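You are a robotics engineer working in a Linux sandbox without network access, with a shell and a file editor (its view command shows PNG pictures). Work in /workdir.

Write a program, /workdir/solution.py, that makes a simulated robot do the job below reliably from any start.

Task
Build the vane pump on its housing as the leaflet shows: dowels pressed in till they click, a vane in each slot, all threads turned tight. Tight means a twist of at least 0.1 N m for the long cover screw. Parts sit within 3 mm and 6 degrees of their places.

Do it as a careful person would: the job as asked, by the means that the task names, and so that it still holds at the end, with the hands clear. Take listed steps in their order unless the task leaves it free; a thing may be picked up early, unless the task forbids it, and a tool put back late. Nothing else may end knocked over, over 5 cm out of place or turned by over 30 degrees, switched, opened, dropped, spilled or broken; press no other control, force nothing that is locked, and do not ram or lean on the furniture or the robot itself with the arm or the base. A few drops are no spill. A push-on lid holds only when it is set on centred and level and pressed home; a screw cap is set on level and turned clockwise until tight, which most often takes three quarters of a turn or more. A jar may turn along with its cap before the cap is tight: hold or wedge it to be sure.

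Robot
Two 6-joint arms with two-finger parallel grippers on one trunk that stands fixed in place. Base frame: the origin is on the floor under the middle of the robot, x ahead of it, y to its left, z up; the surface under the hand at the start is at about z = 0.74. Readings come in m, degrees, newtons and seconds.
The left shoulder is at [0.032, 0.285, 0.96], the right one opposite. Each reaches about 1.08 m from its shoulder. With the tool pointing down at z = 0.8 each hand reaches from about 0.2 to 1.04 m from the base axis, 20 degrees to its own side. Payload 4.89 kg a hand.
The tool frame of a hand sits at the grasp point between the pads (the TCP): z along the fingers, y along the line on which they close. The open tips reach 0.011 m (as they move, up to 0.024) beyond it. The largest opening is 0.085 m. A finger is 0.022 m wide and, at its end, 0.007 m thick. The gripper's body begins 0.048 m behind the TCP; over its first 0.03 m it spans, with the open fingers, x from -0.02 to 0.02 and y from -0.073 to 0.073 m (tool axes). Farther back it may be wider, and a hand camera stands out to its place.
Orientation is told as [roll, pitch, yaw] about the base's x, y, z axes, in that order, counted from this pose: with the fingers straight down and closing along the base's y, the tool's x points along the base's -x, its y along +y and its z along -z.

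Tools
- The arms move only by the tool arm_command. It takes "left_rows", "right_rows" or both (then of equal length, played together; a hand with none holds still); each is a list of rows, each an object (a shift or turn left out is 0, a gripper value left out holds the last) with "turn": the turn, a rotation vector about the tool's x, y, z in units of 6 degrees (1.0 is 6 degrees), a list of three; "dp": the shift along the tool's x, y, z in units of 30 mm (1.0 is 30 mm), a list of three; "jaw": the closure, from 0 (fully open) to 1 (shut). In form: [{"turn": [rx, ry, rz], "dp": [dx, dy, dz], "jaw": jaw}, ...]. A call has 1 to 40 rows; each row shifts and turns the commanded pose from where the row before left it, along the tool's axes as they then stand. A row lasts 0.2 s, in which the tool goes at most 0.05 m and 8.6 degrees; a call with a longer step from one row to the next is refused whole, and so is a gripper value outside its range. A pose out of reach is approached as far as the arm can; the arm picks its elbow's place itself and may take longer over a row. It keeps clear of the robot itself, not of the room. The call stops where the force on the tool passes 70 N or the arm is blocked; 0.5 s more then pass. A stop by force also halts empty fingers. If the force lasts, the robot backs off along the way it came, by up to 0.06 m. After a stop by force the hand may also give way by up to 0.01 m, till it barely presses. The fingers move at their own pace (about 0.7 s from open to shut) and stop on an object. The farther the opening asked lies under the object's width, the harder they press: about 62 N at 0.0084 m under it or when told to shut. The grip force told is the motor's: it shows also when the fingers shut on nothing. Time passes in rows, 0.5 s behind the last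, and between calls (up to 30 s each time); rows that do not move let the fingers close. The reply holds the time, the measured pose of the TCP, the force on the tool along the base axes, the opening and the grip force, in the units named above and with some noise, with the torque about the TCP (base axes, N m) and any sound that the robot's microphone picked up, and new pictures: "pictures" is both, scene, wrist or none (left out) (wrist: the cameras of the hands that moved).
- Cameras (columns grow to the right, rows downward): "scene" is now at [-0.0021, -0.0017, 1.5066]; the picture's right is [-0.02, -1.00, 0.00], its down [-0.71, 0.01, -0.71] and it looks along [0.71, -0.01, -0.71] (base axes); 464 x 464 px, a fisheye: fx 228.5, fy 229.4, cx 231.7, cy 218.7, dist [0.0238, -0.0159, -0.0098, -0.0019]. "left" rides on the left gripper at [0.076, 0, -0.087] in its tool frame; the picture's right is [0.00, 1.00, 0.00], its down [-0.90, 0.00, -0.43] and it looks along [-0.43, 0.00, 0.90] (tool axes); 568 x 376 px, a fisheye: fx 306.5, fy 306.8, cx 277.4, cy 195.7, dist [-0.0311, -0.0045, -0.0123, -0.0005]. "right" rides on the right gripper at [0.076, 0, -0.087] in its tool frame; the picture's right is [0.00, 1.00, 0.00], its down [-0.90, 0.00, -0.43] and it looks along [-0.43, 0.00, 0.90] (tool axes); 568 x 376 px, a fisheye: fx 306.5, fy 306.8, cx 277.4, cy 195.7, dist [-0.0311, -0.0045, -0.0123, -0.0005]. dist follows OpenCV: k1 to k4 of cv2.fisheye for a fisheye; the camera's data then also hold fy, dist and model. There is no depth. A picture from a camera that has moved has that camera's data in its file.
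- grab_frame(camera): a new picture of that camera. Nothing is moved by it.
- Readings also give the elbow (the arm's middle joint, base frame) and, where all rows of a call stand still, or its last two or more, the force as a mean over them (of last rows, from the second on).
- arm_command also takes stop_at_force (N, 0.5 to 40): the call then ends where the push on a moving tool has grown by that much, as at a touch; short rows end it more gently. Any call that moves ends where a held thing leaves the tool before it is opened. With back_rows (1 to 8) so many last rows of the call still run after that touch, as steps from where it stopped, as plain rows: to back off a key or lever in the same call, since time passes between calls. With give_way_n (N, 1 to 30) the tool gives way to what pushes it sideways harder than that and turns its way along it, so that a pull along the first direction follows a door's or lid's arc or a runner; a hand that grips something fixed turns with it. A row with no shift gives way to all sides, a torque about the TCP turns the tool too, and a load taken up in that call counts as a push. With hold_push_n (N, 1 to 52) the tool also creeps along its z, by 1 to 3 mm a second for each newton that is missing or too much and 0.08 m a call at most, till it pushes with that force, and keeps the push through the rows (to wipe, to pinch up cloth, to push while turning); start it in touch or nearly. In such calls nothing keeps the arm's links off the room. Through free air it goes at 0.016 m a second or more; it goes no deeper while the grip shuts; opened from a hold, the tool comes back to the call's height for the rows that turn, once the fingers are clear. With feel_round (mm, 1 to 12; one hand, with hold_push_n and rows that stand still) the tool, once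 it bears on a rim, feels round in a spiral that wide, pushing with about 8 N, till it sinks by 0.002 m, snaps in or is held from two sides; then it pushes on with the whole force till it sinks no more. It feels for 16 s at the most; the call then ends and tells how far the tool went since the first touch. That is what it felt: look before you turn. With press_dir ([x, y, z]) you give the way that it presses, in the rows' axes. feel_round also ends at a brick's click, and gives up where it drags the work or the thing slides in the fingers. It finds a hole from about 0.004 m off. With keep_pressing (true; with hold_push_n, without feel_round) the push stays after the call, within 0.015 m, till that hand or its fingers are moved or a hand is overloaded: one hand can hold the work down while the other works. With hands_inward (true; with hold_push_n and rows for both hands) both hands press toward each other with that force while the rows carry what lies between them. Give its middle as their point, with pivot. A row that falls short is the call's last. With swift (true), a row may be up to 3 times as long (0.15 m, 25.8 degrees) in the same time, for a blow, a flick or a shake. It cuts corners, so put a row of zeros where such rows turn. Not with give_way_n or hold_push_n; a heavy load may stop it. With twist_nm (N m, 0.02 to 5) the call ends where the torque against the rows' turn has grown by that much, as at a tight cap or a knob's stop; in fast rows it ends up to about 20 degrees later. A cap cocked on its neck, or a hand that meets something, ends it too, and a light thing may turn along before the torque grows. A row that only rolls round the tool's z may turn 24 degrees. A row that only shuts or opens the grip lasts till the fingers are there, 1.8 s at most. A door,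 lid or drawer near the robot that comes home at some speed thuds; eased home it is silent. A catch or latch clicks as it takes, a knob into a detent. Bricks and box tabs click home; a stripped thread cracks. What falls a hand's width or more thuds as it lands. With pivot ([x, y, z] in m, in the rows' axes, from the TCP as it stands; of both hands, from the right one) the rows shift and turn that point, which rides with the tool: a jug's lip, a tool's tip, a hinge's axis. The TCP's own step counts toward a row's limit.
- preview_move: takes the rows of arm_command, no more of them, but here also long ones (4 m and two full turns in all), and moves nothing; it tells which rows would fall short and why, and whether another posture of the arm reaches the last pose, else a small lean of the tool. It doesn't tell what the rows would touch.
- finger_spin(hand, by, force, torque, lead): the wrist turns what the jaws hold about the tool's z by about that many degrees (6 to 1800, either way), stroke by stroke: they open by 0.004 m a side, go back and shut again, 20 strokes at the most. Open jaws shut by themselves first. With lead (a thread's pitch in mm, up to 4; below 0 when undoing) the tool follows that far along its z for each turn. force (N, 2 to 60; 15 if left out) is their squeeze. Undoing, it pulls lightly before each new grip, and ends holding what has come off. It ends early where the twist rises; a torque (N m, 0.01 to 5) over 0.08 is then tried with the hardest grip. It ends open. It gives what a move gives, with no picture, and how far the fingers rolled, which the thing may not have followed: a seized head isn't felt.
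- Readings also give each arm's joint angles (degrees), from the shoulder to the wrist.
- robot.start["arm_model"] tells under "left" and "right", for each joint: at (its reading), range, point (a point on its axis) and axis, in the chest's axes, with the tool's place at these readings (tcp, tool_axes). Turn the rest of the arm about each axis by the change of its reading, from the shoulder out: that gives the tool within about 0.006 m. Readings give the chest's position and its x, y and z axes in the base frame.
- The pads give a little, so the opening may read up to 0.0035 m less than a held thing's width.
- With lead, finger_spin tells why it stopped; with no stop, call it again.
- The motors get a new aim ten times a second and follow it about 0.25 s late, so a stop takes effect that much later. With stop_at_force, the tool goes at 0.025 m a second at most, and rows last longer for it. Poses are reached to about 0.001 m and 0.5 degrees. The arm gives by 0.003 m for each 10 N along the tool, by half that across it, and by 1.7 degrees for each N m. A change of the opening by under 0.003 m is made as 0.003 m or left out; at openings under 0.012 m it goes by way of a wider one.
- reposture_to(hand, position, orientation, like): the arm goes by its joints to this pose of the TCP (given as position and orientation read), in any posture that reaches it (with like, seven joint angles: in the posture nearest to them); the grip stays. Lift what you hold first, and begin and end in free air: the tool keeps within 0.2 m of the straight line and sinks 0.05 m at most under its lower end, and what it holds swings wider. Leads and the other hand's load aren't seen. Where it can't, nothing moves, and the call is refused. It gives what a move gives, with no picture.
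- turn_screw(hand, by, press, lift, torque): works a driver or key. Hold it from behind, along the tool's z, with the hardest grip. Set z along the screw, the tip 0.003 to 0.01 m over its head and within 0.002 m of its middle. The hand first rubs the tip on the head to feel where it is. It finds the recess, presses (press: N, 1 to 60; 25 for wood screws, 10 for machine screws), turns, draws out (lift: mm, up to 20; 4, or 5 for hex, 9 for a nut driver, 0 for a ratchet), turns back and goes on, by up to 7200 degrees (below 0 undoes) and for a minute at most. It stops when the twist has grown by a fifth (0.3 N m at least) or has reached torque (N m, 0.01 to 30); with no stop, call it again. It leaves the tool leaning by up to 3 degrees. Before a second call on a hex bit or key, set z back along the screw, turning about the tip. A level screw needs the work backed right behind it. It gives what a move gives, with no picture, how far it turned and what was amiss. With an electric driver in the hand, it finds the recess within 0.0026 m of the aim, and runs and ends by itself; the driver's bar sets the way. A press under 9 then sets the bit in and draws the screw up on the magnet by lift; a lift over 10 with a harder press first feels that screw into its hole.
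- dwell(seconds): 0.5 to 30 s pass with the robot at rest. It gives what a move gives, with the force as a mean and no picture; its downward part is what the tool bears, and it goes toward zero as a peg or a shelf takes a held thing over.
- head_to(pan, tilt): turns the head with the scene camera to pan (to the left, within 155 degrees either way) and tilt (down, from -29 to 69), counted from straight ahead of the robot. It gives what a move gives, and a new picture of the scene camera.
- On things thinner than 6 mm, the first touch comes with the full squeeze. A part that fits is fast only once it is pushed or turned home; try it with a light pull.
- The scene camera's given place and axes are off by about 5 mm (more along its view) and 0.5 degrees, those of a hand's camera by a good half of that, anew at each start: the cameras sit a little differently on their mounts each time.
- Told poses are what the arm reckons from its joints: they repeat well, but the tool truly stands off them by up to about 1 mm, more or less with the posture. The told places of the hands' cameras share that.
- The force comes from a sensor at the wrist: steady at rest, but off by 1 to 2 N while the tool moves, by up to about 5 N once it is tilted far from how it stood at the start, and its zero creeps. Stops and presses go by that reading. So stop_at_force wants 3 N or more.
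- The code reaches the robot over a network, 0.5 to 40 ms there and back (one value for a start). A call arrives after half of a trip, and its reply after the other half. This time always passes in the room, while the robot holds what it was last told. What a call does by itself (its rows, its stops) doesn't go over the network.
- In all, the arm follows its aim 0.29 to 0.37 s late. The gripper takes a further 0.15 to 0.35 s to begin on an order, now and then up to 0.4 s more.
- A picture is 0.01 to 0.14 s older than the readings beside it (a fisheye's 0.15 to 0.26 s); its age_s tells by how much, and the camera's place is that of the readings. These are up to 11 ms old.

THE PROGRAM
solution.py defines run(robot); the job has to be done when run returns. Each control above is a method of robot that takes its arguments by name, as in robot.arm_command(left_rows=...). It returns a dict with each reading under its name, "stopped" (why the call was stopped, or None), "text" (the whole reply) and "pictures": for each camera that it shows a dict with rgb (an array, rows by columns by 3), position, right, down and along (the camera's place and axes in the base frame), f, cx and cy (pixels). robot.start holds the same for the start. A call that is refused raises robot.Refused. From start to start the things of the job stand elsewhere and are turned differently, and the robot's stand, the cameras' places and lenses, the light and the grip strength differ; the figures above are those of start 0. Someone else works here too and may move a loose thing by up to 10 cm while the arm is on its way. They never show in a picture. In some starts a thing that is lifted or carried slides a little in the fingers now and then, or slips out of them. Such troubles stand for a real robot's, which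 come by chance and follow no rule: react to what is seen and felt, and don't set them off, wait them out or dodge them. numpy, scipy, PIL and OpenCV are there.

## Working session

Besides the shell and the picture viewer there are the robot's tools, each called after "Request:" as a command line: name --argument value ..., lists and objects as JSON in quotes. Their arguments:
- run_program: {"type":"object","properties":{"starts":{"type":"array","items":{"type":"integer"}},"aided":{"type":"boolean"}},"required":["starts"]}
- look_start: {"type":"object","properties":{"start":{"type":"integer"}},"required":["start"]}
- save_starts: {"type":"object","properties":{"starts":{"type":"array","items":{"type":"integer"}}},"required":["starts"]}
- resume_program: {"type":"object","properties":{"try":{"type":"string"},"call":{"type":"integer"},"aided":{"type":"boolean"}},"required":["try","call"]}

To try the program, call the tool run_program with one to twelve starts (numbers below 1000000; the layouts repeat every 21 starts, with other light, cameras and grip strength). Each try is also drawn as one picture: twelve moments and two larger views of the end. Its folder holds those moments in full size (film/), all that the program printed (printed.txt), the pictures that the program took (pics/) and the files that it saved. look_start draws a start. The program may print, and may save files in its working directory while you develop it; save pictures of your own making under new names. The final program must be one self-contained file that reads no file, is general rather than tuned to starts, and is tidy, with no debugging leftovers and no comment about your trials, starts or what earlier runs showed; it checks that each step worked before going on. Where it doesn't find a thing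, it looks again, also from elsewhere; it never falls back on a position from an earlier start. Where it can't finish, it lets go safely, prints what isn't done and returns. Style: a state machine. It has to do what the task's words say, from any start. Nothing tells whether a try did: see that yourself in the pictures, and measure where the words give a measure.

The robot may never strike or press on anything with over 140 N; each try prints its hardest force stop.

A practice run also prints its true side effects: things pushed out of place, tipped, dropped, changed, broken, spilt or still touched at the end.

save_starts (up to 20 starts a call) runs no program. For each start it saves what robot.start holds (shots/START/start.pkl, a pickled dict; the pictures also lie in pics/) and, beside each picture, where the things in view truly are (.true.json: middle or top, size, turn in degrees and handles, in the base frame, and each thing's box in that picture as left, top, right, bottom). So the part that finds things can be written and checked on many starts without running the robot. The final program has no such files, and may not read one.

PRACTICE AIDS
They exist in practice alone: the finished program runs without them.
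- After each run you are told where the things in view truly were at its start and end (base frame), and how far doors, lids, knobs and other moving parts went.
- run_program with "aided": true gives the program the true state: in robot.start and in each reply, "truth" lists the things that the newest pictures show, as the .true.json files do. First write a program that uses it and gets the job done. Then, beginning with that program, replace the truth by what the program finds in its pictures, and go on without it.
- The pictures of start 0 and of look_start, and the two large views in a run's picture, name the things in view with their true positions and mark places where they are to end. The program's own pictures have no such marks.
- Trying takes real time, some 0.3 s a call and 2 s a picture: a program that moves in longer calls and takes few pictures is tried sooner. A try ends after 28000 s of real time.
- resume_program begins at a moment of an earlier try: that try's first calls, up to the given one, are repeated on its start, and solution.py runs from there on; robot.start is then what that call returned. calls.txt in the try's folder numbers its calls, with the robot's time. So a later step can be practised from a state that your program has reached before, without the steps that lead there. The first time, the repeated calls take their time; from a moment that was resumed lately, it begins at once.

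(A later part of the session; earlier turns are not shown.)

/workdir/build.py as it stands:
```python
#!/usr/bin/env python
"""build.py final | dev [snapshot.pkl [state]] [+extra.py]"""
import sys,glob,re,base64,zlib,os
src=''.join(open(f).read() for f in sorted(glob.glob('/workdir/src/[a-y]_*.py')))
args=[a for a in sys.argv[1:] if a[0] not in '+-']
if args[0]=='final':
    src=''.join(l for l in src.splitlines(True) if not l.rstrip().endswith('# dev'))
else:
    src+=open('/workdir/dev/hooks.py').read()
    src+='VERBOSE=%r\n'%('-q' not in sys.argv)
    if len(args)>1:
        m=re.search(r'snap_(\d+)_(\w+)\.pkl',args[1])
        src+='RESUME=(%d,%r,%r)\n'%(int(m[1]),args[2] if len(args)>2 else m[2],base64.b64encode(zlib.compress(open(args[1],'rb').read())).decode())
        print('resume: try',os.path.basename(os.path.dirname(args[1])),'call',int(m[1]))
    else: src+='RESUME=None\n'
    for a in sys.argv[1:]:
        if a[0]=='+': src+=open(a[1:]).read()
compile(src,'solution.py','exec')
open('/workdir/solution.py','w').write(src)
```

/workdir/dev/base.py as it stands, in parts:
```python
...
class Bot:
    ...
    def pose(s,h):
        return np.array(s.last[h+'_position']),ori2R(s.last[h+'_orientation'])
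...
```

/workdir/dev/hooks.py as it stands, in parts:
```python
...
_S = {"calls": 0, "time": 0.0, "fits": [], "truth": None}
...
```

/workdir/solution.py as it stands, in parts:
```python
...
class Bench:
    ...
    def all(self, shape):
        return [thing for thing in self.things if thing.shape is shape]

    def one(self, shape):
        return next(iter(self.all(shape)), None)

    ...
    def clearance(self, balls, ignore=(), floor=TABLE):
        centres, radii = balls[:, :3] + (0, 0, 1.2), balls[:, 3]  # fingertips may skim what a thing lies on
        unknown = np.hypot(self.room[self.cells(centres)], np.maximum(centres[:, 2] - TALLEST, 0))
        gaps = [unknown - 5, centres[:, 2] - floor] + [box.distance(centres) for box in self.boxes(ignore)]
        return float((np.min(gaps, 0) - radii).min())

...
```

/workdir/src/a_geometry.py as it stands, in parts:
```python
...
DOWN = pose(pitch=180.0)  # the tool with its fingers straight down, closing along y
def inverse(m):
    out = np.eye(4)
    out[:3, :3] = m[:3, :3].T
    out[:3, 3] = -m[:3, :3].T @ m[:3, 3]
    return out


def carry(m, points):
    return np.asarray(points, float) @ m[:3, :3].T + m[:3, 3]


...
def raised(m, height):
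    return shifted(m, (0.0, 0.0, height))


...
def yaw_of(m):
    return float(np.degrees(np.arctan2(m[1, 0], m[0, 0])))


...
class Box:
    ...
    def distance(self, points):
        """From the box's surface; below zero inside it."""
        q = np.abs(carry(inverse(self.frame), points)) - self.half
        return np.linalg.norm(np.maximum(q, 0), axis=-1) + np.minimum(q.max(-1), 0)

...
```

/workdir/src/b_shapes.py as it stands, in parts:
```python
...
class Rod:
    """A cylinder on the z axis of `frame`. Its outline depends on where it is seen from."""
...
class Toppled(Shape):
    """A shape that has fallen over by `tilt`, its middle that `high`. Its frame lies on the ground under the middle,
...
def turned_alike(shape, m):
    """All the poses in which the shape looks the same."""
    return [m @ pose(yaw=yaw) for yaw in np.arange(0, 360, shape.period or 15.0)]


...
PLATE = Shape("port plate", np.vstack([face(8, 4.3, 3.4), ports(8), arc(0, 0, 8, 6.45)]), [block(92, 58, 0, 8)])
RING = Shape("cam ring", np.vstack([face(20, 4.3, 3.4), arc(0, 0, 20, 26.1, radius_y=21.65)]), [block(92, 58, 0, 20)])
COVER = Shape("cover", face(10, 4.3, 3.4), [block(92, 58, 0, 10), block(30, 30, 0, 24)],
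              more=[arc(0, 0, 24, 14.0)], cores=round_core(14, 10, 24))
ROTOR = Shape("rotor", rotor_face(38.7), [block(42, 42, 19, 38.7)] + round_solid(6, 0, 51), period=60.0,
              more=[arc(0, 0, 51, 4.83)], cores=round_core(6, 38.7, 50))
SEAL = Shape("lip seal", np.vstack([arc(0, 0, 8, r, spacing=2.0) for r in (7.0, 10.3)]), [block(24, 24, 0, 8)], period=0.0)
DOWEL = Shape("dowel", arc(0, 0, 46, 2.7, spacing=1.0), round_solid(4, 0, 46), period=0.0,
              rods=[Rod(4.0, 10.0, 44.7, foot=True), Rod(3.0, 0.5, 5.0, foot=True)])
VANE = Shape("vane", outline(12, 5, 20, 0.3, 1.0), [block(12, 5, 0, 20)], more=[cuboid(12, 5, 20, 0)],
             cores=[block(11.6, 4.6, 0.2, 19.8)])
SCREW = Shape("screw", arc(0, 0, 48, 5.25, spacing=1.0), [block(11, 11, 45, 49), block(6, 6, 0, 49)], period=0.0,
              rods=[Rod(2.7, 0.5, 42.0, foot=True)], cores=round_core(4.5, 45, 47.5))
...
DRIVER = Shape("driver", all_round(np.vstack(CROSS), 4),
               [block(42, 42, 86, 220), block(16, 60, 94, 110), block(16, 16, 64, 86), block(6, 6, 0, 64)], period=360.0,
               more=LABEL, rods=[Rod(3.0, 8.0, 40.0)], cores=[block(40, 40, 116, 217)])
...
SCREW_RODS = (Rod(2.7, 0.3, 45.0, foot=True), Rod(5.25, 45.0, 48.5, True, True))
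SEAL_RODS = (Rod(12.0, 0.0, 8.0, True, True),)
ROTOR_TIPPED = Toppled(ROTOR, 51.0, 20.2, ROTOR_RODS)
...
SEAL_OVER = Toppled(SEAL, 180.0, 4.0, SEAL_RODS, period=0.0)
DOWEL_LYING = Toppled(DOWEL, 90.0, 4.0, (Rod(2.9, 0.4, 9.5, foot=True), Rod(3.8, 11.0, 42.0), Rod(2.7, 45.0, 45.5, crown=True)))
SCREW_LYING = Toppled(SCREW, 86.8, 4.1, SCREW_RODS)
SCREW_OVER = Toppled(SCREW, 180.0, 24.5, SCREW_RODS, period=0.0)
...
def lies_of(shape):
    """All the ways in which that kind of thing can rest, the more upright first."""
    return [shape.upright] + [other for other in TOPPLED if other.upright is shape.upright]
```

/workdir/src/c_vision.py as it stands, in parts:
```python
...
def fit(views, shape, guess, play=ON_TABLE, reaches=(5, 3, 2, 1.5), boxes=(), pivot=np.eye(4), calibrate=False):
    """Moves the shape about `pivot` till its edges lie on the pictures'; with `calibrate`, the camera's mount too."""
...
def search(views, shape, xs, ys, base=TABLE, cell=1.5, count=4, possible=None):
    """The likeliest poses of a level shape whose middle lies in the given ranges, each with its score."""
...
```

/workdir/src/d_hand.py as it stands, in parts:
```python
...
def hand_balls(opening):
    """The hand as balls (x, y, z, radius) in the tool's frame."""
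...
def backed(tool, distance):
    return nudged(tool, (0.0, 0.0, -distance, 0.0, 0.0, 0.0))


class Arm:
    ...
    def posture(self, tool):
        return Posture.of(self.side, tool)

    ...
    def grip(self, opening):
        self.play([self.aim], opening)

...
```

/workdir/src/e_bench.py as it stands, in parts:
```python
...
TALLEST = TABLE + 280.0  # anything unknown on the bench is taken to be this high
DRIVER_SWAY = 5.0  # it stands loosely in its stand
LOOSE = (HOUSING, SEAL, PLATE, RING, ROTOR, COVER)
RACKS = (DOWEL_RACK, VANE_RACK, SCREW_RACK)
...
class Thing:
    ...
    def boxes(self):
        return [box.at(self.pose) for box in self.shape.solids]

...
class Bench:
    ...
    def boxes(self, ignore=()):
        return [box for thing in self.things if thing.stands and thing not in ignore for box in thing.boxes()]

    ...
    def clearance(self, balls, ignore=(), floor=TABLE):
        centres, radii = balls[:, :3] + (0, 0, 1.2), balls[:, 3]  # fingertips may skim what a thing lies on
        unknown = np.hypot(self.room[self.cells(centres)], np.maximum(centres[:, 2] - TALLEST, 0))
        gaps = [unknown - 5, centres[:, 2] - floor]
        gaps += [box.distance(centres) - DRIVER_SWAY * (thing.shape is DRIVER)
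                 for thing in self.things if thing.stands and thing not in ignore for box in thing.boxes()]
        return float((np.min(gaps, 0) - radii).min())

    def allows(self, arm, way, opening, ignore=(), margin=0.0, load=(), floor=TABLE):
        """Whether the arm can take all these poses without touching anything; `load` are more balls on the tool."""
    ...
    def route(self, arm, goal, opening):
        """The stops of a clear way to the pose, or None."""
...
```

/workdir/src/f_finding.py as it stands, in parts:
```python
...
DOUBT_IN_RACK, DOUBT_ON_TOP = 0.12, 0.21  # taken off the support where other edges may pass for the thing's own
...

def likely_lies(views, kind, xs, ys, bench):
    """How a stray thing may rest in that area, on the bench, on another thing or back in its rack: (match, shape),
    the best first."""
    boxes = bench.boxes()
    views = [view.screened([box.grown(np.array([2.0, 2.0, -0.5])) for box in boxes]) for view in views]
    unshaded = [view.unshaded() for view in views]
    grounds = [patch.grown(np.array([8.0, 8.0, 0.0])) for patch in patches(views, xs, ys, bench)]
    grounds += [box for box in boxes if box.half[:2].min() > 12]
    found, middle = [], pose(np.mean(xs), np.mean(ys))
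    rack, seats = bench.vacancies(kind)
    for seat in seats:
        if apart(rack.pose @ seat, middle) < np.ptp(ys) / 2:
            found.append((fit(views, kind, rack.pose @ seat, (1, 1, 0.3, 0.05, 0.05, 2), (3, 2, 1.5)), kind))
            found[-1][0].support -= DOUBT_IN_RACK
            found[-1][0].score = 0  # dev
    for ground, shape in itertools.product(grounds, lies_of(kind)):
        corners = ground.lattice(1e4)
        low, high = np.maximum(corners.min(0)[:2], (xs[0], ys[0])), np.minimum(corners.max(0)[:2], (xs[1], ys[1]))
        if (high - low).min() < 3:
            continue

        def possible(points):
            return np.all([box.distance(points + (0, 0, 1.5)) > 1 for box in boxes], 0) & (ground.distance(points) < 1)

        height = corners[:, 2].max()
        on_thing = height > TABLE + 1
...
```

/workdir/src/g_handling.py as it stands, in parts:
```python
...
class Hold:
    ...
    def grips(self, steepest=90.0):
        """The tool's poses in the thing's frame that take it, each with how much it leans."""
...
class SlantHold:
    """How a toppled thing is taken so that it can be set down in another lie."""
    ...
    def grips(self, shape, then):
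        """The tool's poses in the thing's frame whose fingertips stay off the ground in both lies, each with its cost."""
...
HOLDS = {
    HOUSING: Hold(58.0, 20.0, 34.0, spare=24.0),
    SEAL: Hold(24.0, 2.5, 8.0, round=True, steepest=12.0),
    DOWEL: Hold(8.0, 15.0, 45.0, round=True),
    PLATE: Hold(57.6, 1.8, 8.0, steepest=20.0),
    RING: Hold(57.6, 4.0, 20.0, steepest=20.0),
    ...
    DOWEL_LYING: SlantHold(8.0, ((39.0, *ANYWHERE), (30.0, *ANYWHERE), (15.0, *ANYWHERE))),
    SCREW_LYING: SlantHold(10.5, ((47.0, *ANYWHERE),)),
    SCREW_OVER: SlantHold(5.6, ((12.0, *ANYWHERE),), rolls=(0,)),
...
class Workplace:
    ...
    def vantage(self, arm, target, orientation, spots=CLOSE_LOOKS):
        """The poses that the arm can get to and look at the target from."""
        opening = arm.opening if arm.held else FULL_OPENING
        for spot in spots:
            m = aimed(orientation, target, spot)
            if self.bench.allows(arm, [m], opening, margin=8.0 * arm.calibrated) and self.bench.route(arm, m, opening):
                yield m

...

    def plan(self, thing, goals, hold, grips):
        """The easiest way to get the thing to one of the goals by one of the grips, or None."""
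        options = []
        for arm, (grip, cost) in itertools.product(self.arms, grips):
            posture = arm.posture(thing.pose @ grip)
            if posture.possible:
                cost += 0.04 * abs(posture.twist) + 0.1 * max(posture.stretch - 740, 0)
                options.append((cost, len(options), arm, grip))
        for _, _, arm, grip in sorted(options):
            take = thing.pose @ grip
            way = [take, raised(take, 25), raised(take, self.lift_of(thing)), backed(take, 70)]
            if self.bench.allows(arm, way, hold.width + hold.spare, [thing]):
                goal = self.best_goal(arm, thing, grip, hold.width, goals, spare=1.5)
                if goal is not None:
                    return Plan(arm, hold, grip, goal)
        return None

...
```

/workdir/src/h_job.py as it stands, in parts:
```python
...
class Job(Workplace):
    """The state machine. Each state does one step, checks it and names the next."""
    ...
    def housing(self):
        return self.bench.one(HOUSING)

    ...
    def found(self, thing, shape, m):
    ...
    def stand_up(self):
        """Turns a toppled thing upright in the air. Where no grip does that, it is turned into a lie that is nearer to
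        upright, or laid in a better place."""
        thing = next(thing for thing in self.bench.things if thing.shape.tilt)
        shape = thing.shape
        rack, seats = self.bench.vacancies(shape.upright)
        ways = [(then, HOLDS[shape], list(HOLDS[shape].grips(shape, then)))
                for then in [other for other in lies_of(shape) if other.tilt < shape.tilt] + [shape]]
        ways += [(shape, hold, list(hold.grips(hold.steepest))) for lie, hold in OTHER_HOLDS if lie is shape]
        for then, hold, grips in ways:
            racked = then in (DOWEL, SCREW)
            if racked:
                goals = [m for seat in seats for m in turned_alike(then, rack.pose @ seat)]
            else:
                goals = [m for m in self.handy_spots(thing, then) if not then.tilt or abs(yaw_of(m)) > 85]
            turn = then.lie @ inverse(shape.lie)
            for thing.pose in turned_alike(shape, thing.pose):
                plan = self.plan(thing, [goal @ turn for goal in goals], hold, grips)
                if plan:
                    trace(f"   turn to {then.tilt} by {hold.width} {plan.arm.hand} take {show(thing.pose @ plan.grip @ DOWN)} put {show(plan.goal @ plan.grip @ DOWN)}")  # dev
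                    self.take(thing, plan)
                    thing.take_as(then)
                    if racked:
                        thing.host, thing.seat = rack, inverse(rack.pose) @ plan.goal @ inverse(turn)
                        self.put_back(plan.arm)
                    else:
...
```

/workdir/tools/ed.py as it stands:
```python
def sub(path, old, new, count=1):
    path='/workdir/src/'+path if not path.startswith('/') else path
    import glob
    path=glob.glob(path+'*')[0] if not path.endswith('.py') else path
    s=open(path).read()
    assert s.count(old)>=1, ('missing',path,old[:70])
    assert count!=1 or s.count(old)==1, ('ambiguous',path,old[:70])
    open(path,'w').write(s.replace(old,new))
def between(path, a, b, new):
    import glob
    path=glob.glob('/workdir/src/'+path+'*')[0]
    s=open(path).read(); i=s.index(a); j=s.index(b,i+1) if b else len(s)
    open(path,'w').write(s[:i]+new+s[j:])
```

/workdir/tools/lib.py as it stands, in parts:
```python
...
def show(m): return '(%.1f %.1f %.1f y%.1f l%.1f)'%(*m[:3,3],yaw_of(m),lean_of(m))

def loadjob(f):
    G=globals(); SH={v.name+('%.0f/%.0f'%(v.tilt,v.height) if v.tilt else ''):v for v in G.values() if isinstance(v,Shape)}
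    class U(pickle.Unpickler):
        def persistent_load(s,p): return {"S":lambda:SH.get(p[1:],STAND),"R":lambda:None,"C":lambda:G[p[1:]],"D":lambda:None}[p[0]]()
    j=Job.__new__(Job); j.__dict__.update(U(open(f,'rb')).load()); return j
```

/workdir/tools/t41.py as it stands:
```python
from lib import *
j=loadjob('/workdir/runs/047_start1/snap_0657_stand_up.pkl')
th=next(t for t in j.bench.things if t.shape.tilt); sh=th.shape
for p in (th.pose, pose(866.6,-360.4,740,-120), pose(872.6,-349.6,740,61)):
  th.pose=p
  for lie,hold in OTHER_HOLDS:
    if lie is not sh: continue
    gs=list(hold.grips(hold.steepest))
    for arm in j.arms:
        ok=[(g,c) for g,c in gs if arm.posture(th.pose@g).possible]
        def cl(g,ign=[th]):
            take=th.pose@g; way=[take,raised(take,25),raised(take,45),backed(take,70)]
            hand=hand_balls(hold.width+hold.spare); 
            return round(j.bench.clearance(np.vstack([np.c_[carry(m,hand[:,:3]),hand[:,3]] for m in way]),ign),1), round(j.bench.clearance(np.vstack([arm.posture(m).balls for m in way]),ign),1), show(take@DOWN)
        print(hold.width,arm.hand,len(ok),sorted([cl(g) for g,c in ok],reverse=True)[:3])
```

```bash
cd /workdir/tools; sed -i 's/sorted(\[cl(g) for g,c in ok\],reverse=True)\[:3\]/sorted([cl(g) for g,c in ok],key=lambda e:-min(e[:2]))[:3]/' t41.py; OMP_NUM_THREADS=1 python t41.py 2>&1 | grep '5.6 right' | cut -c1-260
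```

```text
5.6 right 218 [(-0.3, 0.2, '(866.5 -357.2 767.5 y-119.4 l14.5)'), (-0.4, 3.6, '(870.3 -354.0 766.4 y-119.4 l6.0)'), (-0.9, 11.9, '(868.8 -353.2 766.5 y-119.4 l7.2)')]
5.6 right 218 [(-0.4, 6.2, '(867.2 -355.9 767.0 y-120.0 l10.8)'), (-1.2, -1.1, '(868.7 -356.7 766.9 y-120.0 l10.0)'), (-0.3, -1.6, '(868.1 -354.4 767.4 y-120.0 l14.5)')]
5.6 right 220 [(-0.3, 0.6, '(866.2 -357.6 767.4 y-119.0 l14.5)'), (-0.5, 12.4, '(868.5 -353.5 766.5 y-119.0 l7.2)'), (-0.7, 3.9, '(870.0 -354.4 766.4 y-119.0 l6.0)')]
```

```bash
cd /workdir; cat > /tmp/e.py <<'E'
import sys; sys.path.insert(0,'/workdir/tools')
from ed import *
sub('g_','def plan(self, thing, goals, hold, grips):','def plan(self, thing, goals, hold, grips, margin=0.0):')
sub('g_','if self.bench.allows(arm, way, hold.width + hold.spare, [thing]):','if self.bench.allows(arm, way, hold.width + hold.spare, [thing], margin):')
sub('h_','for then, hold, grips in ways:','for margin, (then, hold, grips) in itertools.product((0.0, -1.0), ways):')
sub('h_','plan = self.plan(thing, [goal @ turn for goal in goals], hold, grips)','plan = self.plan(thing, [goal @ turn for goal in goals], hold, grips, margin)')
E
python /tmp/e.py; sed -n 1,60p dev/x2.py | head -50; cat tools/t2[0-9].py | grep -l calibrate; ls runs | tr '\n' ' ' | cut -c1-3000
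```

```text
def tr(name):
    return [ (np.round(1000*np.array(t['centre']),1).tolist(), t['yaw'], t['tilt']) for t in (_S['truth'] or []) if name in t['name']]
def exp(self):
    arm=self.arms[1]; robot=self.robot
    def lk(t):
        robot.grab_frame(camera='right'); print(t,show(arm.at@DOWN),'tips %.1f'%(arm.at[2,3]-tip_reach(10.5)-812),arm.opening,arm.force,tr('screw'),tr('housing'))
    for screw,lead in zip(self.built(SCREW)[::-1],(0.1,1.0)):
        up=pose(yaw=yaw_of(arm.aim@DOWN))@DOWN
        g=aimed(up,carry(screw.pose,(0,0,45+1.0)),(0,0,tip_reach(10.5)))
        self.travel(arm,raised(g,15),20.0)
        for i in range(6):
            arm.settle(g); lk('at')
            r=robot.finger_spin(hand='right',by=720,force=15,torque=0.14,lead=lead); arm.read(r); arm.take_aim()
            print(r['stopped'],r['time'],r['fingers rolled'],r['strokes'],r['right_wrist_torque'],[l for l in r['text'].split('\n') if not l.startswith(('left_','chest','head','right_','time','fingers','strokes','stops so'))]); lk('spun')
            if r['stopped']: break
        arm.move(raised(arm.aim,40))
    return "done"
Job.exp=exp
002_start1 003_start0 004_start0 005_start0 006_start0 007_start0 008_start0 008_start1 008_start10 008_start11 008_start2 008_start3 008_start4 008_start5 008_start6 008_start7 008_start8 008_start9 009_start0 010_start0 011_start0 012_start0 013_start0 014_start0 015_start0 016_start0 017_start0 018_start0 019_start0 020_start0 021_start0 022_start0 023_start0 023_start1 023_start2 023_start3 024_start0 025_start3 026_start1 027_start1 028_start1 029_start1 030_start1 031_start0 031_start2 031_start3 031_start4 031_start5 031_start6 031_start7 031_start8 032_start2 033_start1 033_start10 033_start11 033_start12 033_start13 033_start14 033_start15 033_start16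 033_start17 033_start3 033_start5 033_start9 034_start9 035_start21 036_start9 037_start9 038_start9 039_start10 039_start12 039_start2 039_start4 039_start6 039_start8 040_start11 040_start14 040_start3 040_start7 041_start0 041_start13 041_start16 041_start18 041_start19 041_start5 042_start9 043_start22 043_start26 043_start30 043_start33 043_start37 043_start40 044_start30 045_start23 045_start24 045_start27 045_start29 045_start34 045_start39 046_start30 047_start1 047_start10 047_start14 047_start17 047_start4 047_start7 
```

```bash
cd /workdir/tools; cat > t42.py <<'E'
import lib
from lib import *
import os,re
runs=[d for d in sorted(glob.glob('/workdir/runs/04[0-7]_start*'))+sorted(glob.glob('/workdir/runs/039_start*'))]
done=set()
for d in runs[::-1]:
    lay=int(re.search(r'start(\d+)',d)[1])%21
    fs=sorted(glob.glob(d+'/snap_*_set_seal.pkl'))
    if lay in done or not fs: continue
    try: j=loadjob(fs[0])
    except Exception as e: continue
    done.add(lay); out=[]
    for th in j.bench.things:
        if th.shape in (SEAL,PLATE,RING,ROTOR,COVER,SCREW,DRIVER,VANE):
            r=[]
            for sway in (0.0,5.0):
                lib.DRIVER_SWAY=sway; h=HOLDS[th.shape]
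                goals=[raised(j.housing.pose@m,80) for m in (turned_alike(th.shape,pose(0,0,30)) if th.shape is not DRIVER else [pose(0,0,30,y) for y in range(0,360,15)])]
                p=j.plan(th,goals,h,h.grips(h.steepest)); 
                r.append(None if p is None else (p.arm.hand,show(th.pose@p.grip@DOWN), j.bench.route(p.arm,backed(th.pose@p.grip,70),h.width+h.spare) is not None))
            if r[0]!=r[1] or (r[1] and not r[1][2]): out.append((th.shape.name,r))
    print(lay,os.path.basename(d),out,flush=True)
E
OMP_NUM_THREADS=1 timeout 560 python t42.py 2>&1 | tail -30 | cut -c1-330
```

```text
7 047_start7 []
4 047_start4 []
17 047_start17 []
14 047_start14 []
10 047_start10 []
1 047_start1 []
18 045_start39 []
13 045_start34 []
8 045_start29 []
6 045_start27 []
3 045_start24 []
2 045_start23 []
19 043_start40 []
16 043_start37 []
12 043_start33 [('screw', [('right', '(919.0 -269.9 810.6 y7.9 l0.0)', True), ('right', '(919.0 -269.9 810.6 y7.9 l0.0)', False)])]
9 043_start30 []
5 043_start26 []
0 041_start0 []
11 040_start11 []
```

```bash
cd /workdir/tools; cat > t43.py <<'E'
import lib
from lib import *
j=loadjob(sorted(glob.glob('/workdir/runs/043_start33/snap_*_set_seal.pkl'))[0])
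for t in j.bench.things:
    if t.host is None: print(t.shape.name, np.round(t.pose[:3,3]), round(yaw_of(t.pose)))
arm=j.arms[1]; print(show(arm.aim@DOWN))
for th in j.bench.all(SCREW):
  h=HOLDS[SCREW]; p=j.plan(th,[raised(j.housing.pose@m,80) for m in turned_alike(SCREW,pose(0,0,30))],h,h.grips(h.steepest))
  g=backed(th.pose@p.grip,70)
  for sway in (0,5):
    lib.DRIVER_SWAY=sway
    for m in (arm.aim,th.pose@p.grip,g,raised(g,40),raised(g,100),raised(g,200)):
        hb=hand_balls(24.5); print(sway,show(m@DOWN),round(j.bench.clearance(np.c_[carry(m,hb[:,:3]),hb[:,3]],[th]),1),round(j.bench.clearance(arm.posture(m).balls),1), round(arm.posture(m).stretch))
    print([show(s@DOWN) for s in j.bench.route(arm,g,24.5) or []])
E
OMP_NUM_THREADS=1 python t43.py 2>&1 | tail -50 | cut -c1-200
```

```text
housing [710. -40. 740.] 90
lip seal [998. -31. 740.] 0
port plate [757. 256. 740.] 121
cam ring [930. 123. 740.] 80
rotor [1009.   26.  740.] 26
cover [ 762. -145.  740.] 47
dowel rack [922. 370. 740.] 89
vane rack [ 911. -119.  740.] 90
screw rack [ 920. -250.  740.] 88
driver's stand [ 900. -370.  740.] 0
(549.9 -450.1 1080.1 y0.0 l0.0)
0 (549.9 -450.1 1080.1 y0.0 l0.0) 315.5 429.4 519
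0 (920.5 -229.9 810.6 y7.9 l0.0) 6.7 41.2 777
0 (920.5 -229.9 880.6 y7.9 l0.0) 49.6 105.6 788
0 (920.5 -229.9 920.6 y7.9 l0.0) 54.8 144.1 797
0 (920.5 -229.9 980.6 y7.9 l0.0) 82.8 202.7 814
0 (920.5 -229.9 1080.6 y7.9 l0.0) 133.0 285.3 852
['(920.5 -229.9 880.6 y7.9 l0.0)']
5 (549.9 -450.1 1080.1 y0.0 l0.0) 315.5 424.4 519
5 (920.5 -229.9 810.6 y7.9 l0.0) 6.7 36.2 777
5 (920.5 -229.9 880.6 y7.9 l0.0) 44.6 100.6 788
5 (920.5 -229.9 920.6 y7.9 l0.0) 49.8 139.1 797
5 (920.5 -229.9 980.6 y7.9 l0.0) 77.8 197.7 814
5 (920.5 -229.9 1080.6 y7.9 l0.0) 128.0 280.3 852
['(920.5 -229.9 880.6 y7.9 l0.0)']
0 (549.9 -450.1 1080.1 y0.0 l0.0) 315.5 429.4 519
0 (919.0 -269.9 810.6 y7.9 l0.0) 6.7 45.4 767
0 (919.0 -269.9 880.6 y7.9 l0.0) 9.7 108.2 779
0 (919.0 -269.9 920.6 y7.9 l0.0) 20.2 146.2 788
0 (919.0 -269.9 980.6 y7.9 l0.0) 50.7 204.3 806
0 (919.0 -269.9 1080.6 y7.9 l0.0) 107.2 288.1 844
['(919.0 -269.9 930.0 y7.9 l0.0)', '(919.0 -269.9 880.6 y7.9 l0.0)']
5 (549.9 -450.1 1080.1 y0.0 l0.0) 315.5 424.4 519
5 (919.0 -269.9 810.6 y7.9 l0.0) 4.7 40.4 767
5 (919.0 -269.9 880.6 y7.9 l0.0) 4.7 103.2 779
5 (919.0 -269.9 920.6 y7.9 l0.0) 15.2 141.2 788
5 (919.0 -269.9 980.6 y7.9 l0.0) 45.7 199.3 806
5 (919.0 -269.9 1080.6 y7.9 l0.0) 102.2 283.1 844
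[]
```

```bash
cd /workdir; cat > /tmp/e.py <<'E'
import sys; sys.path.insert(0,'/workdir/tools')
from ed import *
sub('e_','''        gaps = [unknown - 5, centres[:, 2] - floor]
        gaps += [box.distance(centres) - DRIVER_SWAY * (thing.shape is DRIVER)
                 for thing in self.things if thing.stands and thing not in ignore for box in thing.boxes()]
''','''        gaps = [unknown - 5, centres[:, 2] - floor] + [box.distance(centres) for box in self.boxes(ignore)]
''')
sub('e_','''DRIVER_SWAY = 5.0  # it stands loosely in its stand
''','')
sub('g_','''        options = []
        for arm, (grip, cost) in itertools.product(self.arms, grips):
            posture = arm.posture(thing.pose @ grip)
            if posture.possible:
                cost += 0.04 * abs(posture.twist) + 0.1 * max(posture.stretch - 740, 0)
                options.append((cost, len(options), arm, grip))
''','''        options, hand, driver = [], hand_balls(hold.width + hold.spare), self.bench.one(DRIVER)
        for arm, (grip, cost) in itertools.product(self.arms, grips):
            posture = arm.posture(thing.pose @ grip)
            if posture.possible:
                cost += 0.04 * abs(posture.twist) + 0.1 * max(posture.stretch - 740, 0)
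                if driver.stands and driver is not thing:  # it stands loosely, and a brush would turn it
                    gaps = driver.boxes()[0].distance(carry(thing.pose @ grip, hand[:, :3])) - hand[:, 3]
                    cost += 0.3 * max(25 - gaps.min(), 0)
                options.append((cost, len(options), arm, grip))
''')
sub('g_','margin=8.0 * arm.calibrated','margin=10.0 * arm.calibrated')
E
python /tmp/e.py; cd tools; cat > t42.py <<'E'
import lib
from lib import *
import os,re
runs=[d for d in sorted(glob.glob('/workdir/runs/039_start*'))+sorted(glob.glob('/workdir/runs/04[0-7]_start*'))]
done=set()
for d in runs[::-1]:
    lay=int(re.search(r'start(\d+)',d)[1])%21
    fs=sorted(glob.glob(d+'/snap_*_set_seal.pkl'))
    if lay in done or not fs: continue
    try: j=loadjob(fs[0])
    except Exception as e: continue
    done.add(lay); out=[]; drv=j.bench.one(DRIVER)
    for th in j.bench.things:
        if th.shape in (SEAL,PLATE,RING,ROTOR,COVER,SCREW):
                h=HOLDS[th.shape]
                goals=[raised(j.housing.pose@m,80) for m in turned_alike(th.shape,pose(0,0,30))]
                p=j.plan(th,goals,h,h.grips(h.steepest)); 
                if p is None: out.append((th.shape.name,None)); continue
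                hb=hand_balls(h.width+h.spare); t=th.pose@p.grip
                g=min((b.distance(carry(m,hb[:,:3]))-hb[:,3]).min() for b in drv.boxes() for m in (t,backed(t,35),backed(t,70)))
                ga=min((b.distance(P[:,:3])-P[:,3]).min() for b in drv.boxes() for P in [p.arm.posture(t).balls])
                ok=j.bench.route(p.arm,backed(t,70),h.width+h.spare) is not None
                if min(g,ga)<28 or not ok: out.append((th.shape.name,round(g),round(ga),ok,show(t@DOWN)))
    print(lay,os.path.basename(d),out,flush=True)
E
OMP_NUM_THREADS=1 timeout 560 python t42.py 2>&1 | tail -30 | cut -c1-330
```

```text
7 047_start7 [('screw', 25, 49, True, '(919.6 -369.3 810.6 y-47.8 l0.0)')]
4 047_start4 [('screw', 27, 40, True, '(869.8 -219.3 810.6 y-50.0 l0.0)')]
17 047_start17 [('screw', 27, 44, True, '(869.5 -270.1 810.6 y-52.0 l0.0)')]
14 047_start14 [('screw', 25, 50, True, '(870.2 -369.1 810.6 y-50.0 l0.0)')]
10 047_start10 [('cam ring', None), ('screw', 26, 50, True, '(920.9 -370.7 810.6 y-50.0 l0.0)')]
1 047_start1 [('screw', 25, 46, True, '(869.9 -320.5 810.6 y-50.0 l0.0)')]
18 045_start39 [('screw', 28, 44, True, '(868.3 -269.9 810.6 y-52.0 l0.0)')]
13 045_start34 [('screw', 27, 44, True, '(869.5 -270.9 810.6 y-52.0 l0.0)')]
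8 045_start29 [('screw', 26, 50, True, '(871.3 -370.3 810.6 y-50.0 l0.0)')]
6 045_start27 [('screw', 26, 46, True, '(919.9 -319.0 810.6 y-50.0 l0.0)')]
3 045_start24 [('screw', 25, 43, True, '(871.3 -269.5 810.6 y-47.9 l0.0)')]
2 045_start23 [('screw', 26, 41, True, '(869.3 -220.2 810.6 y-50.0 l0.0)')]
19 043_start40 [('screw', 25, 54, True, '(869.1 -419.7 810.6 y-50.0 l0.0)')]
16 043_start37 [('screw', 26, 49, True, '(871.0 -367.7 810.6 y-50.0 l0.0)')]
12 043_start33 [('lip seal', None), ('screw', 28, 44, True, '(919.0 -269.9 810.6 y-52.1 l0.0)')]
9 043_start30 [('screw', 27, 50, True, '(918.0 -369.4 810.6 y-52.1 l0.0)')]
5 043_start26 [('lip seal', None), ('screw', 23, 49, True, '(919.9 -370.4 810.6 y-47.8 l0.0)')]
0 041_start0 [('screw', 26, 44, True, '(870.2 -269.7 810.6 y-50.0 l0.0)')]
11 040_start11 [('screw', 27, 51, True, '(867.3 -369.5 810.6 y-52.1 l0.0)')]
```

```bash
cd /workdir; for d in runs/0{39,40,41,42,43,45,47}_start*; do awk -v d=$(basename $d) '/-- DROP|has left the fingers/{if($0~/DROP/){drop=$0; real=0} else if(drop==""){drop="REAL " $0}} /FOUND|not found/{ if(drop!=""){sub(/.*DROP /,"",drop); s=$0; sub(/.*truth/,"",s); print d, drop, "->", s; drop=""}}' $d/log.txt; done | grep -E 'dowel|screw|vane' | cut -c1-170 | sort -k2,2 -s
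```

```text
040_start7 REAL  192 #101 !! set_dowel: the dowel has left the fingers ->  [([873, -34, 744], -146.0, 90)]
041_start13 REAL  343 #191 !! set_vane: the vane has left the fingers ->  [([840, -80, 754], 1.0, 0)]
041_start18 REAL  131 #63  !! set_dowel: the dowel has left the fingers ->  [([748, -21, 778], -162.0, 90)]
041_start18 REAL  203 #125 !! stand_up: the dowel has left the fingers ->  [([814, 160, 744], -137.0, 90)]
047_start1 REAL  438 #250 !! set_vane: the vane has left the fingers ->  [([880, -130, 754], 0.0, 0)]
047_start7 REAL  338 #188 !! set_vane: the vane has left the fingers ->  [([890, -260, 754], 1.0, 0)]
047_start7 REAL  474 #283 !! set_vane: the vane has left the fingers ->  [([923, -258, 753], 7.0, 90)]
040_start11 dowel row 0 of 12 ->  [([843, 135, 744], -11.0, 90)]
040_start11 dowel row 6 of 13 ->  219 #125 !! find_stray: the dowel is not found
040_start3 dowel row 5 of 12 ->  [([767, 89, 744], 150.0, 90)]
041_start0 dowel row 0 of 17 ->  [([857, 261, 744], -176.0, 90)]
041_start13 dowel row 5 of 7 ->  [([869, 324, 776], -127.0, 0)]
047_start17 dowel row 5 of 7 ->  168 #86  !! find_stray: the dowel is not found
047_start4 dowel row 4 of 7 ->  [([870, 374, 776], -98.0, 0)]
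041_start13 screw row 1 of 9 ->  [([809, -203, 744], 76.0, 86)]
041_start16 screw row 3 of 15 ->  [([813, -211, 744], 7.0, 86)]
047_start1 screw row 9 of 11 ->  [([778, -47, 744], 179.0, 86)]
047_start1 screw row 6 of 7 ->  [([867, -360, 744], -34.0, 86)]
047_start10 screw row 6 of 7 ->  [([920, -330, 769], -71.0, 0)]
047_start14 screw row 6 of 7 ->  [([870, -329, 769], -47.0, 0)]
047_start4 screw row 6 of 8 ->  [([763, -134, 744], -97.0, 86)]
047_start4 screw row 5 of 7 ->  [([871, -219, 769], -94.0, 0)]
047_start7 screw row 8 of 12 ->  [([819, -49, 744], -105.0, 86)]
047_start7 screw row 5 of 7 ->  [([921, -370, 769], 170.0, 0)]
040_start3 vane row 0 of 16 ->  [([880, -120, 754], 0.0, 0)]
040_start7 vane row 0 of 9 ->  [([886, -191, 753], 19.0, 90)]
041_start0 vane row 4 of 8 ->  [([840, -160, 754], 0.0, 0)]
041_start0 vane row 5 of 17 ->  [([842, -24, 742], -46.0, 90)]
041_start0 vane row 3 of 17 ->  [([764, -33, 742], -124.0, 90)]
041_start13 vane row 3 of 16 ->  [([799, -118, 750], 24.0, 0)]
041_start13 vane row 0 of 16 ->  [([917, -88, 742], 61.0, 90)]
041_start16 vane row 5 of 7 ->  [([840, -180, 754], 0.0, 0)]
041_start16 vane row 0 of 17 ->  592 #370 !! find_stray: the vane is not found
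041_start19 vane row 0 of 8 ->  [([892, -170, 742], 128.0, 90)]
041_start19 vane row 0 of 9 ->  [([855, -288, 753], 99.0, 90)]
047_start1 vane row 7 of 8 ->  [([877, -102, 742], 83.0, 90)]
047_start10 vane row 4 of 7 ->  [([890, -220, 754], 0.0, 0)]
047_start10 vane row 3 of 7 ->  [([959, -154, 742], -147.0, 90)]
047_start10 vane row 0 of 25 ->  [([927, -253, 761], 3.0, 0)]
047_start14 vane row 6 of 7 ->  [([841, -220, 754], 0.0, 0)]
047_start14 vane row 3 of 7 ->  [([887, -192, 753], 115.0, 90)]
047_start4 vane row 4 of 7 ->  [([876, -62, 753], 12.0, 90)]
047_start7 vane row 3 of 16 ->  [([884, -151, 746], -64.0, 90)]
```

```bash
cd /workdir; cat > /tmp/e.py <<'E'
import sys; sys.path.insert(0,'/workdir/tools')
from ed import *
sub('b_','''DOWEL_LYING = Toppled(DOWEL, 90.0, 4.0, (Rod(2.9, 0.4, 9.5, foot=True), Rod(3.8, 11.0, 42.0), Rod(2.7, 45.0, 45.5, crown=True)))
''','''DOWEL_LYING = Toppled(DOWEL, 90.0, 4.0, DOWEL_RODS)
DOWEL_LEANING = Toppled(DOWEL, 36.0, 16.0, DOWEL_RODS)  # with its stub caught in the mouth of a hole
''')
sub('b_','''SEAL_RODS =''','''DOWEL_RODS = (Rod(2.9, 0.4, 9.5, foot=True), Rod(3.8, 11.0, 42.0), Rod(2.7, 45.0, 45.5, crown=True))
SEAL_RODS =''')
sub('g_','''    SCREW_LYING: SlantHold(''','''    DOWEL_LEANING: SlantHold(8.0, ((36.0, 20.0, np.inf),), spare=14.0),
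    SCREW_LYING: SlantHold(''')
sub('f_','''            found[-1][0].score = 0  # dev
''','''            found[-1][0].score = 0  # dev
            if kind is DOWEL:
                found.append((leaning_dowel(views, raised(rack.pose @ seat, 10)), DOWEL_LEANING))
''')
sub('f_','''def likely_lies(''','''def leaning_dowel(views, mouth):
    """The best match of a dowel that leans out of the hole with that mouth."""
    stub, play = pose(-11.0), (1, 1, 1, 0.05, 5, 10)
    matches = [fit(views, DOWEL_LEANING, mouth @ pose(yaw=yaw) @ inverse(stub), play, (4, 3, 2, 1.5), pivot=stub)
               for yaw in range(0, 360, 20)]
    match = max(matches, key=lambda match: match.support)
    match.support -= DOUBT_IN_RACK
    match.score = 0  # dev
    return match


def likely_lies(''')
sub('h_','''        ways = [(then, HOLDS[shape], list(HOLDS[shape].grips(shape, then)))
                for then in [other for other in lies_of(shape) if other.tilt < shape.tilt] + [shape]]
''','''        lies = [other for other in lies_of(shape) if other.tilt < shape.tilt] + [shape]
        if shape is DOWEL_LEANING:  # its slant is too uncertain to set it straight into a hole
            lies = [DOWEL_LYING]
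        ways = [(then, HOLDS[shape], list(HOLDS[shape].grips(shape, then))) for then in lies]
''')
E
python /tmp/e.py; ls runs/047_start17 | grep snap_01; sed -n 88,100p runs/047_start17/log.txt | cut -c1-200; grep -n 'DROP\|FOUND' runs/047_start17/log.txt | cut -c1-200
```

```text
snap_0110_set_dowel.pkl
snap_0131_set_dowel.pkl
snap_0138_find_stray.pkl
snap_0138_recover.pkl
snap_0168_find_stray.pkl
snap_0168_recover.pkl
 137 #67  -- DROP dowel row 5 of 7
 138 #67  !! set_dowel: the dowel has left the fingers
 138 #67  == recover  t=276 cpu=38
 138 #67  == find_stray  t=276 cpu=38
 144 #77        lies 1: 90 (786 181 750 y90) 0.43; 90 (787 180 750 y90) 0.39; 90 (726 201 750 y-162) 0.39 truth [([867, 369, 779], -70.0, 36)]
 150 #79        lies 2: 90 (783 179 750 y-83) 0.20; 90 (783 179 750 y-83) 0.16; 90 (787 195 750 y104) -0.07 truth []
 156 #81        lies 3: 90 (726 196 750 y-173) -0.02; 0 (727 187 750 y-0) -0.02; 90 (726 196 750 y-173) -0.02 truth []
 162 #84        lies 4: 90 (868 372 763 y-84) 0.17; 90 (868 372 763 y-83) 0.16; 90 (870 357 763 y-85) 0.12 truth [([867, 369, 779], -70.0, 36)]
 168 #86        lies 5: 90 (682 294 760 y-128) 0.14; 90 (691 305 760 y52) 0.13; 90 (682 293 760 y-128) 0.13 truth [([867, 369, 779], -70.0, 36)]
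 168 #86  !! find_stray: the dowel is not found
 168 #86  == recover  t=340 cpu=43
 168 #86  == find_stray  t=340 cpu=43
 195 #86     housing: 0.64 of [0.64 0.2  0.19]
88: 137 #67  -- DROP dowel row 5 of 7
136: 243 #146    FOUND cam ring 0.0 [700.9 283.3 750.4] yaw 58 host None truth [([701, 283, 750], -122.0, 0)]
```

```bash
cd /workdir; echo 'MOST_DROPS=0; CHANCE={}; SLIDES={}; FUSE=(3,18)' > dev/p0.py; cat > dev/stop.py <<'E'
_choose = Job.choose
def _ch(self):
    s = _choose(self)
    _S["chosen"] = _S.get("chosen", 0) + s.startswith(("set_", "tighten"))
    return "done" if _S["chosen"] > STOP_AFTER else s
Job.choose = _ch
E
echo 'STOP_AFTER=1' > dev/s1.py; ./build.py dev runs/047_start17/snap_0138_find_stray.pkl +dev/p0.py +dev/x9.py +dev/s1.py +dev/stop.py -q
```

```text
resume: try 047_start17 call 138
```

Request:
resume_program --try "047_start17" --call 138 --aided true

```text
start 17: the program ran to its end; ended at 444 s after 82 calls; force stops 0; side effects: none; picture: runs/048_start17/film.png
truly, at the start (base frame, m): vane pump housing middle [0.736, -0.081, 0.757], turned -99.0 degrees; lip seal middle [0.892, 0.009, 0.744], turned 95.0 degrees; bronze port plate middle [0.918, 0.142, 0.744], turned -111.0 degrees; cam ring middle [0.705, 0.281, 0.75], turned -128.0 degrees; slotted rotor middle [0.849, 0.101, 0.765], turned 129.0 degrees; carbon vane middle [0.84, -0.08, 0.754], turned 0.0 degrees; carbon vane middle [0.84, -0.12, 0.754], turned 0.0 degrees; carbon vane middle [0.84, -0.16, 0.754], turned 0.0 degrees; carbon vane middle [0.88, -0.08, 0.754], turned 0.0 degrees; carbon vane middle [0.88, -0.12, 0.754], turned 0.0 degrees; carbon vane middle [0.88, -0.16, 0.754], turned 0.0 degrees; vane pump cover middle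 [0.742, 0.172, 0.752], turned 7.0 degrees; stepped dowel middle [0.87, 0.358, 0.776], turned -90.0 degrees; stepped dowel middle [0.87, 0.324, 0.776], turned -90.0 degrees; long cover screw middle [0.87, -0.23, 0.768], turned -90.0 degrees; long cover screw middle [0.87, -0.27, 0.768], turned -90.0 degrees
truly, at the end (base frame, m): vane pump housing middle [0.736, -0.081, 0.757], turned -99.0 degrees; lip seal middle [0.736, -0.081, 0.77], turned 88.0 degrees; bronze port plate middle [0.918, 0.142, 0.744], turned -111.0 degrees; cam ring middle [0.705, 0.281, 0.75], turned -128.0 degrees; slotted rotor middle [0.849, 0.101, 0.765], turned 129.0 degrees; carbon vane middle [0.84, -0.08, 0.754], turned 0.0 degrees; carbon vane middle [0.84, -0.12, 0.754], turned 0.0 degrees; carbon vane middle [0.84, -0.16, 0.754], turned 0.0 degrees; carbon vane middle [0.88, -0.08, 0.754], turned 0.0 degrees; carbon vane middle [0.88, -0.12, 0.754], turned 0.0 degrees; carbon vane middle [0.88, -0.16, 0.754], turned 0.0 degrees; vane pump cover middle [0.742, 0.172, 0.752], turned 7.0 degrees; stepped dowel middle [0.715, -0.112, 0.787], turned 51.0 degrees; stepped dowel middle [0.757, -0.051, 0.787], turned -130.0 degrees; long cover screw middle [0.87, -0.23, 0.768], turned -90.0 degrees; long cover screw middle [0.87, -0.27, 0.768], turned -90.0 degrees
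truly, parts that move: way bar (green end pushed in: it drives in; red: o slides from -5 (shut) to 5 (open) mm: 5 at the start, 5 to 5 on the way, 5 at the end; electric cross screwdriver shaft turns from 0 (shut) to 360 (open) degrees: 0 at the start, 0 to 0 on the way, 0 at the end
```

```bash
cd /workdir; cat runs/048_start17/log.txt | cut -c1-210 | head -50
```

```text
 138 #-1  == find_stray  t=0 cpu=0
 144 #9         lies 1: 36 (867 370 763 y105) 0.86; 90 (787 180 750 y89) 0.39; 90 (786 180 750 y90) 0.37 truth [([867, 369, 779], -70.0, 36)]
 150 #12        lies 2: 36 (867 370 763 y104) 0.84; 90 (869 359 763 y-87) 0.17; 90 (868 373 763 y-84) 0.16 truth [([867, 369, 779], -70.0, 36)]
 150 #12     FOUND toppled dowel 36.0 [866.9 369.6 779.2] yaw 104 host None truth [([867, 369, 779], -70.0, 36)]
 150 #12  == stand_up  t=302 cpu=5
 150 #12     turn to 90.0 by 8.0 left take (868.0 365.3 810.9 y-75.7 l8.0) put (717.0 420.0 766.2 y-0.0 l46.0)
 153 #12     settle 1 miss 0.56 [ 0.54  0.1   0.1  -0.11 -0.    0.09]
 155 #12     gripped toppled dowel opening 8.0 47.3 N off [ 0.31  0.   -0.4  -0.   -0.    0.  ] F [-0.4  0.   0.7]
 158 #12     over [-1.02 -0.42  0.1  -0.07 -0.   -0.03] F [0.4 0.8 1.2] open 8.0
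 161 #12  == find_stray  t=332 cpu=5
 167 #22        lies 3: 90 (740 422 740 y-179) 0.95; 90 (741 422 740 y-179) 0.94; 90 (725 421 740 y1) 0.53 truth [([741, 421, 744], 90.0, 90)]
 173 #22        lies 4: 90 (740 421 740 y-179) 0.91; 90 (740 421 740 y-179) 0.85; 90 (754 422 740 y-178) 0.38 truth [([741, 421, 744], 90.0, 90)]
 173 #22     FOUND toppled dowel 90.0 [740.3 421.  744. ] yaw -179 host None truth [([741, 421, 744], 90.0, 90)]
 173 #22  == stand_up  t=358 cpu=9
 173 #22     turn to 0.0 by 8.0 left take (724.1 420.8 766.5 y0.9 l44.0) put (875.9 380.4 792.2 y75.2 l46.0)
 175 #22     settle 0 miss 0.07 [-0.05  0.03 -0.15 -0.07 -0.1   0.04]
 177 #22     gripped toppled dowel opening 7.6 48.0 N off [ 0.08  0.    0.13 -0.   -0.1   0.  ] F [0.4 0.5 1.2]
 180 #29     in hand dowel 2.2 0.46 of [0.88 0.91 0.9  0.35 0.36 0.26 0.27]
 180 #30     locate dowel rack (869.6 370.2 740.0 y90.1 l0.0) moved [-0.46  0.52 -0.08] sup 1.00 seen 0.32
 181 #30     settle 0 miss 0.29 [-0.17  0.22 -0.06  0.12 -0.1  -0.21]
 182 #30     over [-0.4  -0.57  0.57 -0.07 -0.1   0.23] F [-1.9 -0.1  3.2] open 7.6
 182 #30     over [-0.4  -0.57  0.57 -0.07 -0.1   0.23] F [-1.9 -0.1  3.2] open 7.6
 185 #30  == set_dowel  t=384 cpu=10
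 185 #30     plan left take (869.6 358.2 792.6 y15.1 l0.0) put (715.3 -112.1 807.6 y-24.1 l0.0)
 187 #31     locate dowel rack (869.7 370.8 740.1 y90.2 l0.0) moved [ 0.66 -0.15  0.09] sup 1.00 seen 0.95
 189 #32     locate dowel (870.0 358.8 753.0 y-104.8 l0.0) moved [-0.01  0.23  0.  ] sup 0.98 seen 0.86
 190 #32     settle 1 miss 0.28 [ 0.15 -0.14 -0.12  0.2  -0.   -0.21]
 192 #32     gripped dowel opening 7.6 48.0 N off [ 0.54 -0.   -0.22  0.   -0.   -0.  ] F [ 0.4 -0.4  0.4]
 195 #33     pump [0.16 0.02 0.02] sup 0.95 seen 0.90
 195 #40     in hand dowel -0.1 0.28 of [0.79 0.   0.   0.   0.   0.   0.  ]
 197 #47     in hand dowel -0.0 0.28 of [0.89 0.   0.   0.37 0.29 0.   0.  ]
 202 #47     settle 4 miss 0.44 [-0.39 -0.2   0.2  -0.    0.   -0.02]
 203 #47     over [-0.08  0.36  8.2  -0.   -0.    0.02] F [ 0.  -0.3 -0.9] open 7.6
 203 #47     over [-0.08  0.36  8.2  -0.   -0.    0.02] F [ 0.  -0.3 -0.9] open 7.6
 205 #47     over [0.26 0.27 5.5  0.09 0.05 0.02] F [-0.2  0.   3. ] open 7.6
 207 #47     over [ 0.08  0.24  4.   -0.   -0.    0.02] F [-0.1  0.5  2.7] open 7.6
 210 #47  == press_dowel  t=426 cpu=11
 212 #47     settle 0 miss 0.51 [ 0.46 -0.23  0.1   0.    0.    0.  ]
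 213 #47     tips over [ 0.19 -0.12  4.  ] [ 0.  -0.4  1.2]
 214 #47        push [ 0.1 -0.1 -0.2] [-0.5  0.   5.8]
 215 #47        push [ 0.3 -0.5 -0.3] [-0.3  0.4 11. ]
 216 #47        push [ 0.3 -0.4 -0.3] [-0.8 -0.5 16.3]
 217 #47        push [ 1.1 -0.5 -0.7] [-1.1  0.2 23.1]
 218 #47        [arm_command] None heard: snap
 218 #47        push [-0.2 -0.1 -4.6] [-0.7 -0.4 20.4]
 220 #47  == done  t=444 cpu=11
```

```bash
cd /workdir; grep -l 'set_screw\|tighten' runs/*/log.txt | wc -l; grep -l '== tighten' runs/*/log.txt | wc -l; grep -h 'driver has left\|SLID driver\|HELD driver' runs/*/log.txt | cut -c1-150 | head; for d in runs/0{31,33,35,39,40,41,43,45,47}_start*; do awk -v d=$(basename $d) '/-- DROP/{inj=1} /has left the fingers/{ if(!inj) print d, $0; inj=0}' $d/log.txt; done | cut -c1-120
```

```text
34
33
 431 #251    ?? HELD driver off(tool) [-1.4  0.8  2.7] tilt 1 dyaw 1
 435 #256    ?? HELD driver off(tool) [-2.2  0.8  2.8] tilt 1 dyaw 1
 438 #261    ?? HELD driver off(tool) [-1.1  0.4  2.3] tilt 0 dyaw 1
 440 #267    ?? HELD driver off(tool) [-2.1  0.2  1.9] tilt 1 dyaw 1
 443 #272    ?? HELD driver off(tool) [-1.9 -0.1  2.6] tilt 1 dyaw 1
 446 #277    ?? HELD driver off(tool) [-1.3  0.7  2.4] tilt 0 dyaw 1
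 451 #283    ?? HELD driver off(tool) [-1.3  0.6  2.3] tilt 0 dyaw 1
 461 #288    ?? HELD driver off(tool) [-1.7  0.7  2.4] tilt 0 dyaw 0
 470 #293    ?? HELD driver off(tool) [-1.8  0.5  2.4] tilt 1 dyaw 0
 481 #298    ?? HELD driver off(tool) [-1.7  0.4  2.8] tilt 1 dyaw 0
031_start2   78 #32  !! move_housing: the housing has left the fingers
031_start7  125 #42  !! set_dowel: the dowel has left the fingers
033_start1  263 #119 !! set_rotor: the rotor has left the fingers
033_start17  296 #147 !! set_vane: the vane has left the fingers
033_start9  284 #114 !! set_rotor: the rotor has left the fingers
040_start7  192 #101 !! set_dowel: the dowel has left the fingers
040_start7  344 #208 !! set_rotor: the rotor has left the fingers
041_start13  253 #122 !! set_plate: the port plate has left the fingers
041_start13  343 #191 !! set_vane: the vane has left the fingers
041_start13  665 #496 !! set_cover: the cover has left the fingers
041_start18  131 #63  !! set_dowel: the dowel has left the fingers
041_start18  203 #125 !! stand_up: the dowel has left the fingers
043_start33  315 #188 !! set_ring: the cam ring has left the fingers
043_start37  244 #142 !! set_vane: the vane has left the fingers
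045_start24   99 #35  !! set_seal: the lip seal has left the fingers
047_start1  438 #250 !! set_vane: the vane has left the fingers
047_start1  536 #311 !! set_cover: the cover has left the fingers
047_start17  231 #136 !! find_stray: the cam ring has left the fingers
047_start7  338 #188 !! set_vane: the vane has left the fingers
047_start7  474 #283 !! set_vane: the vane has left the fingersawk: fatal: cannot open file `runs/035_start21/log.txt' for reading: No such file or directory
```

```bash
cd /workdir; ./build.py dev -q
```

```text
(no output)
```

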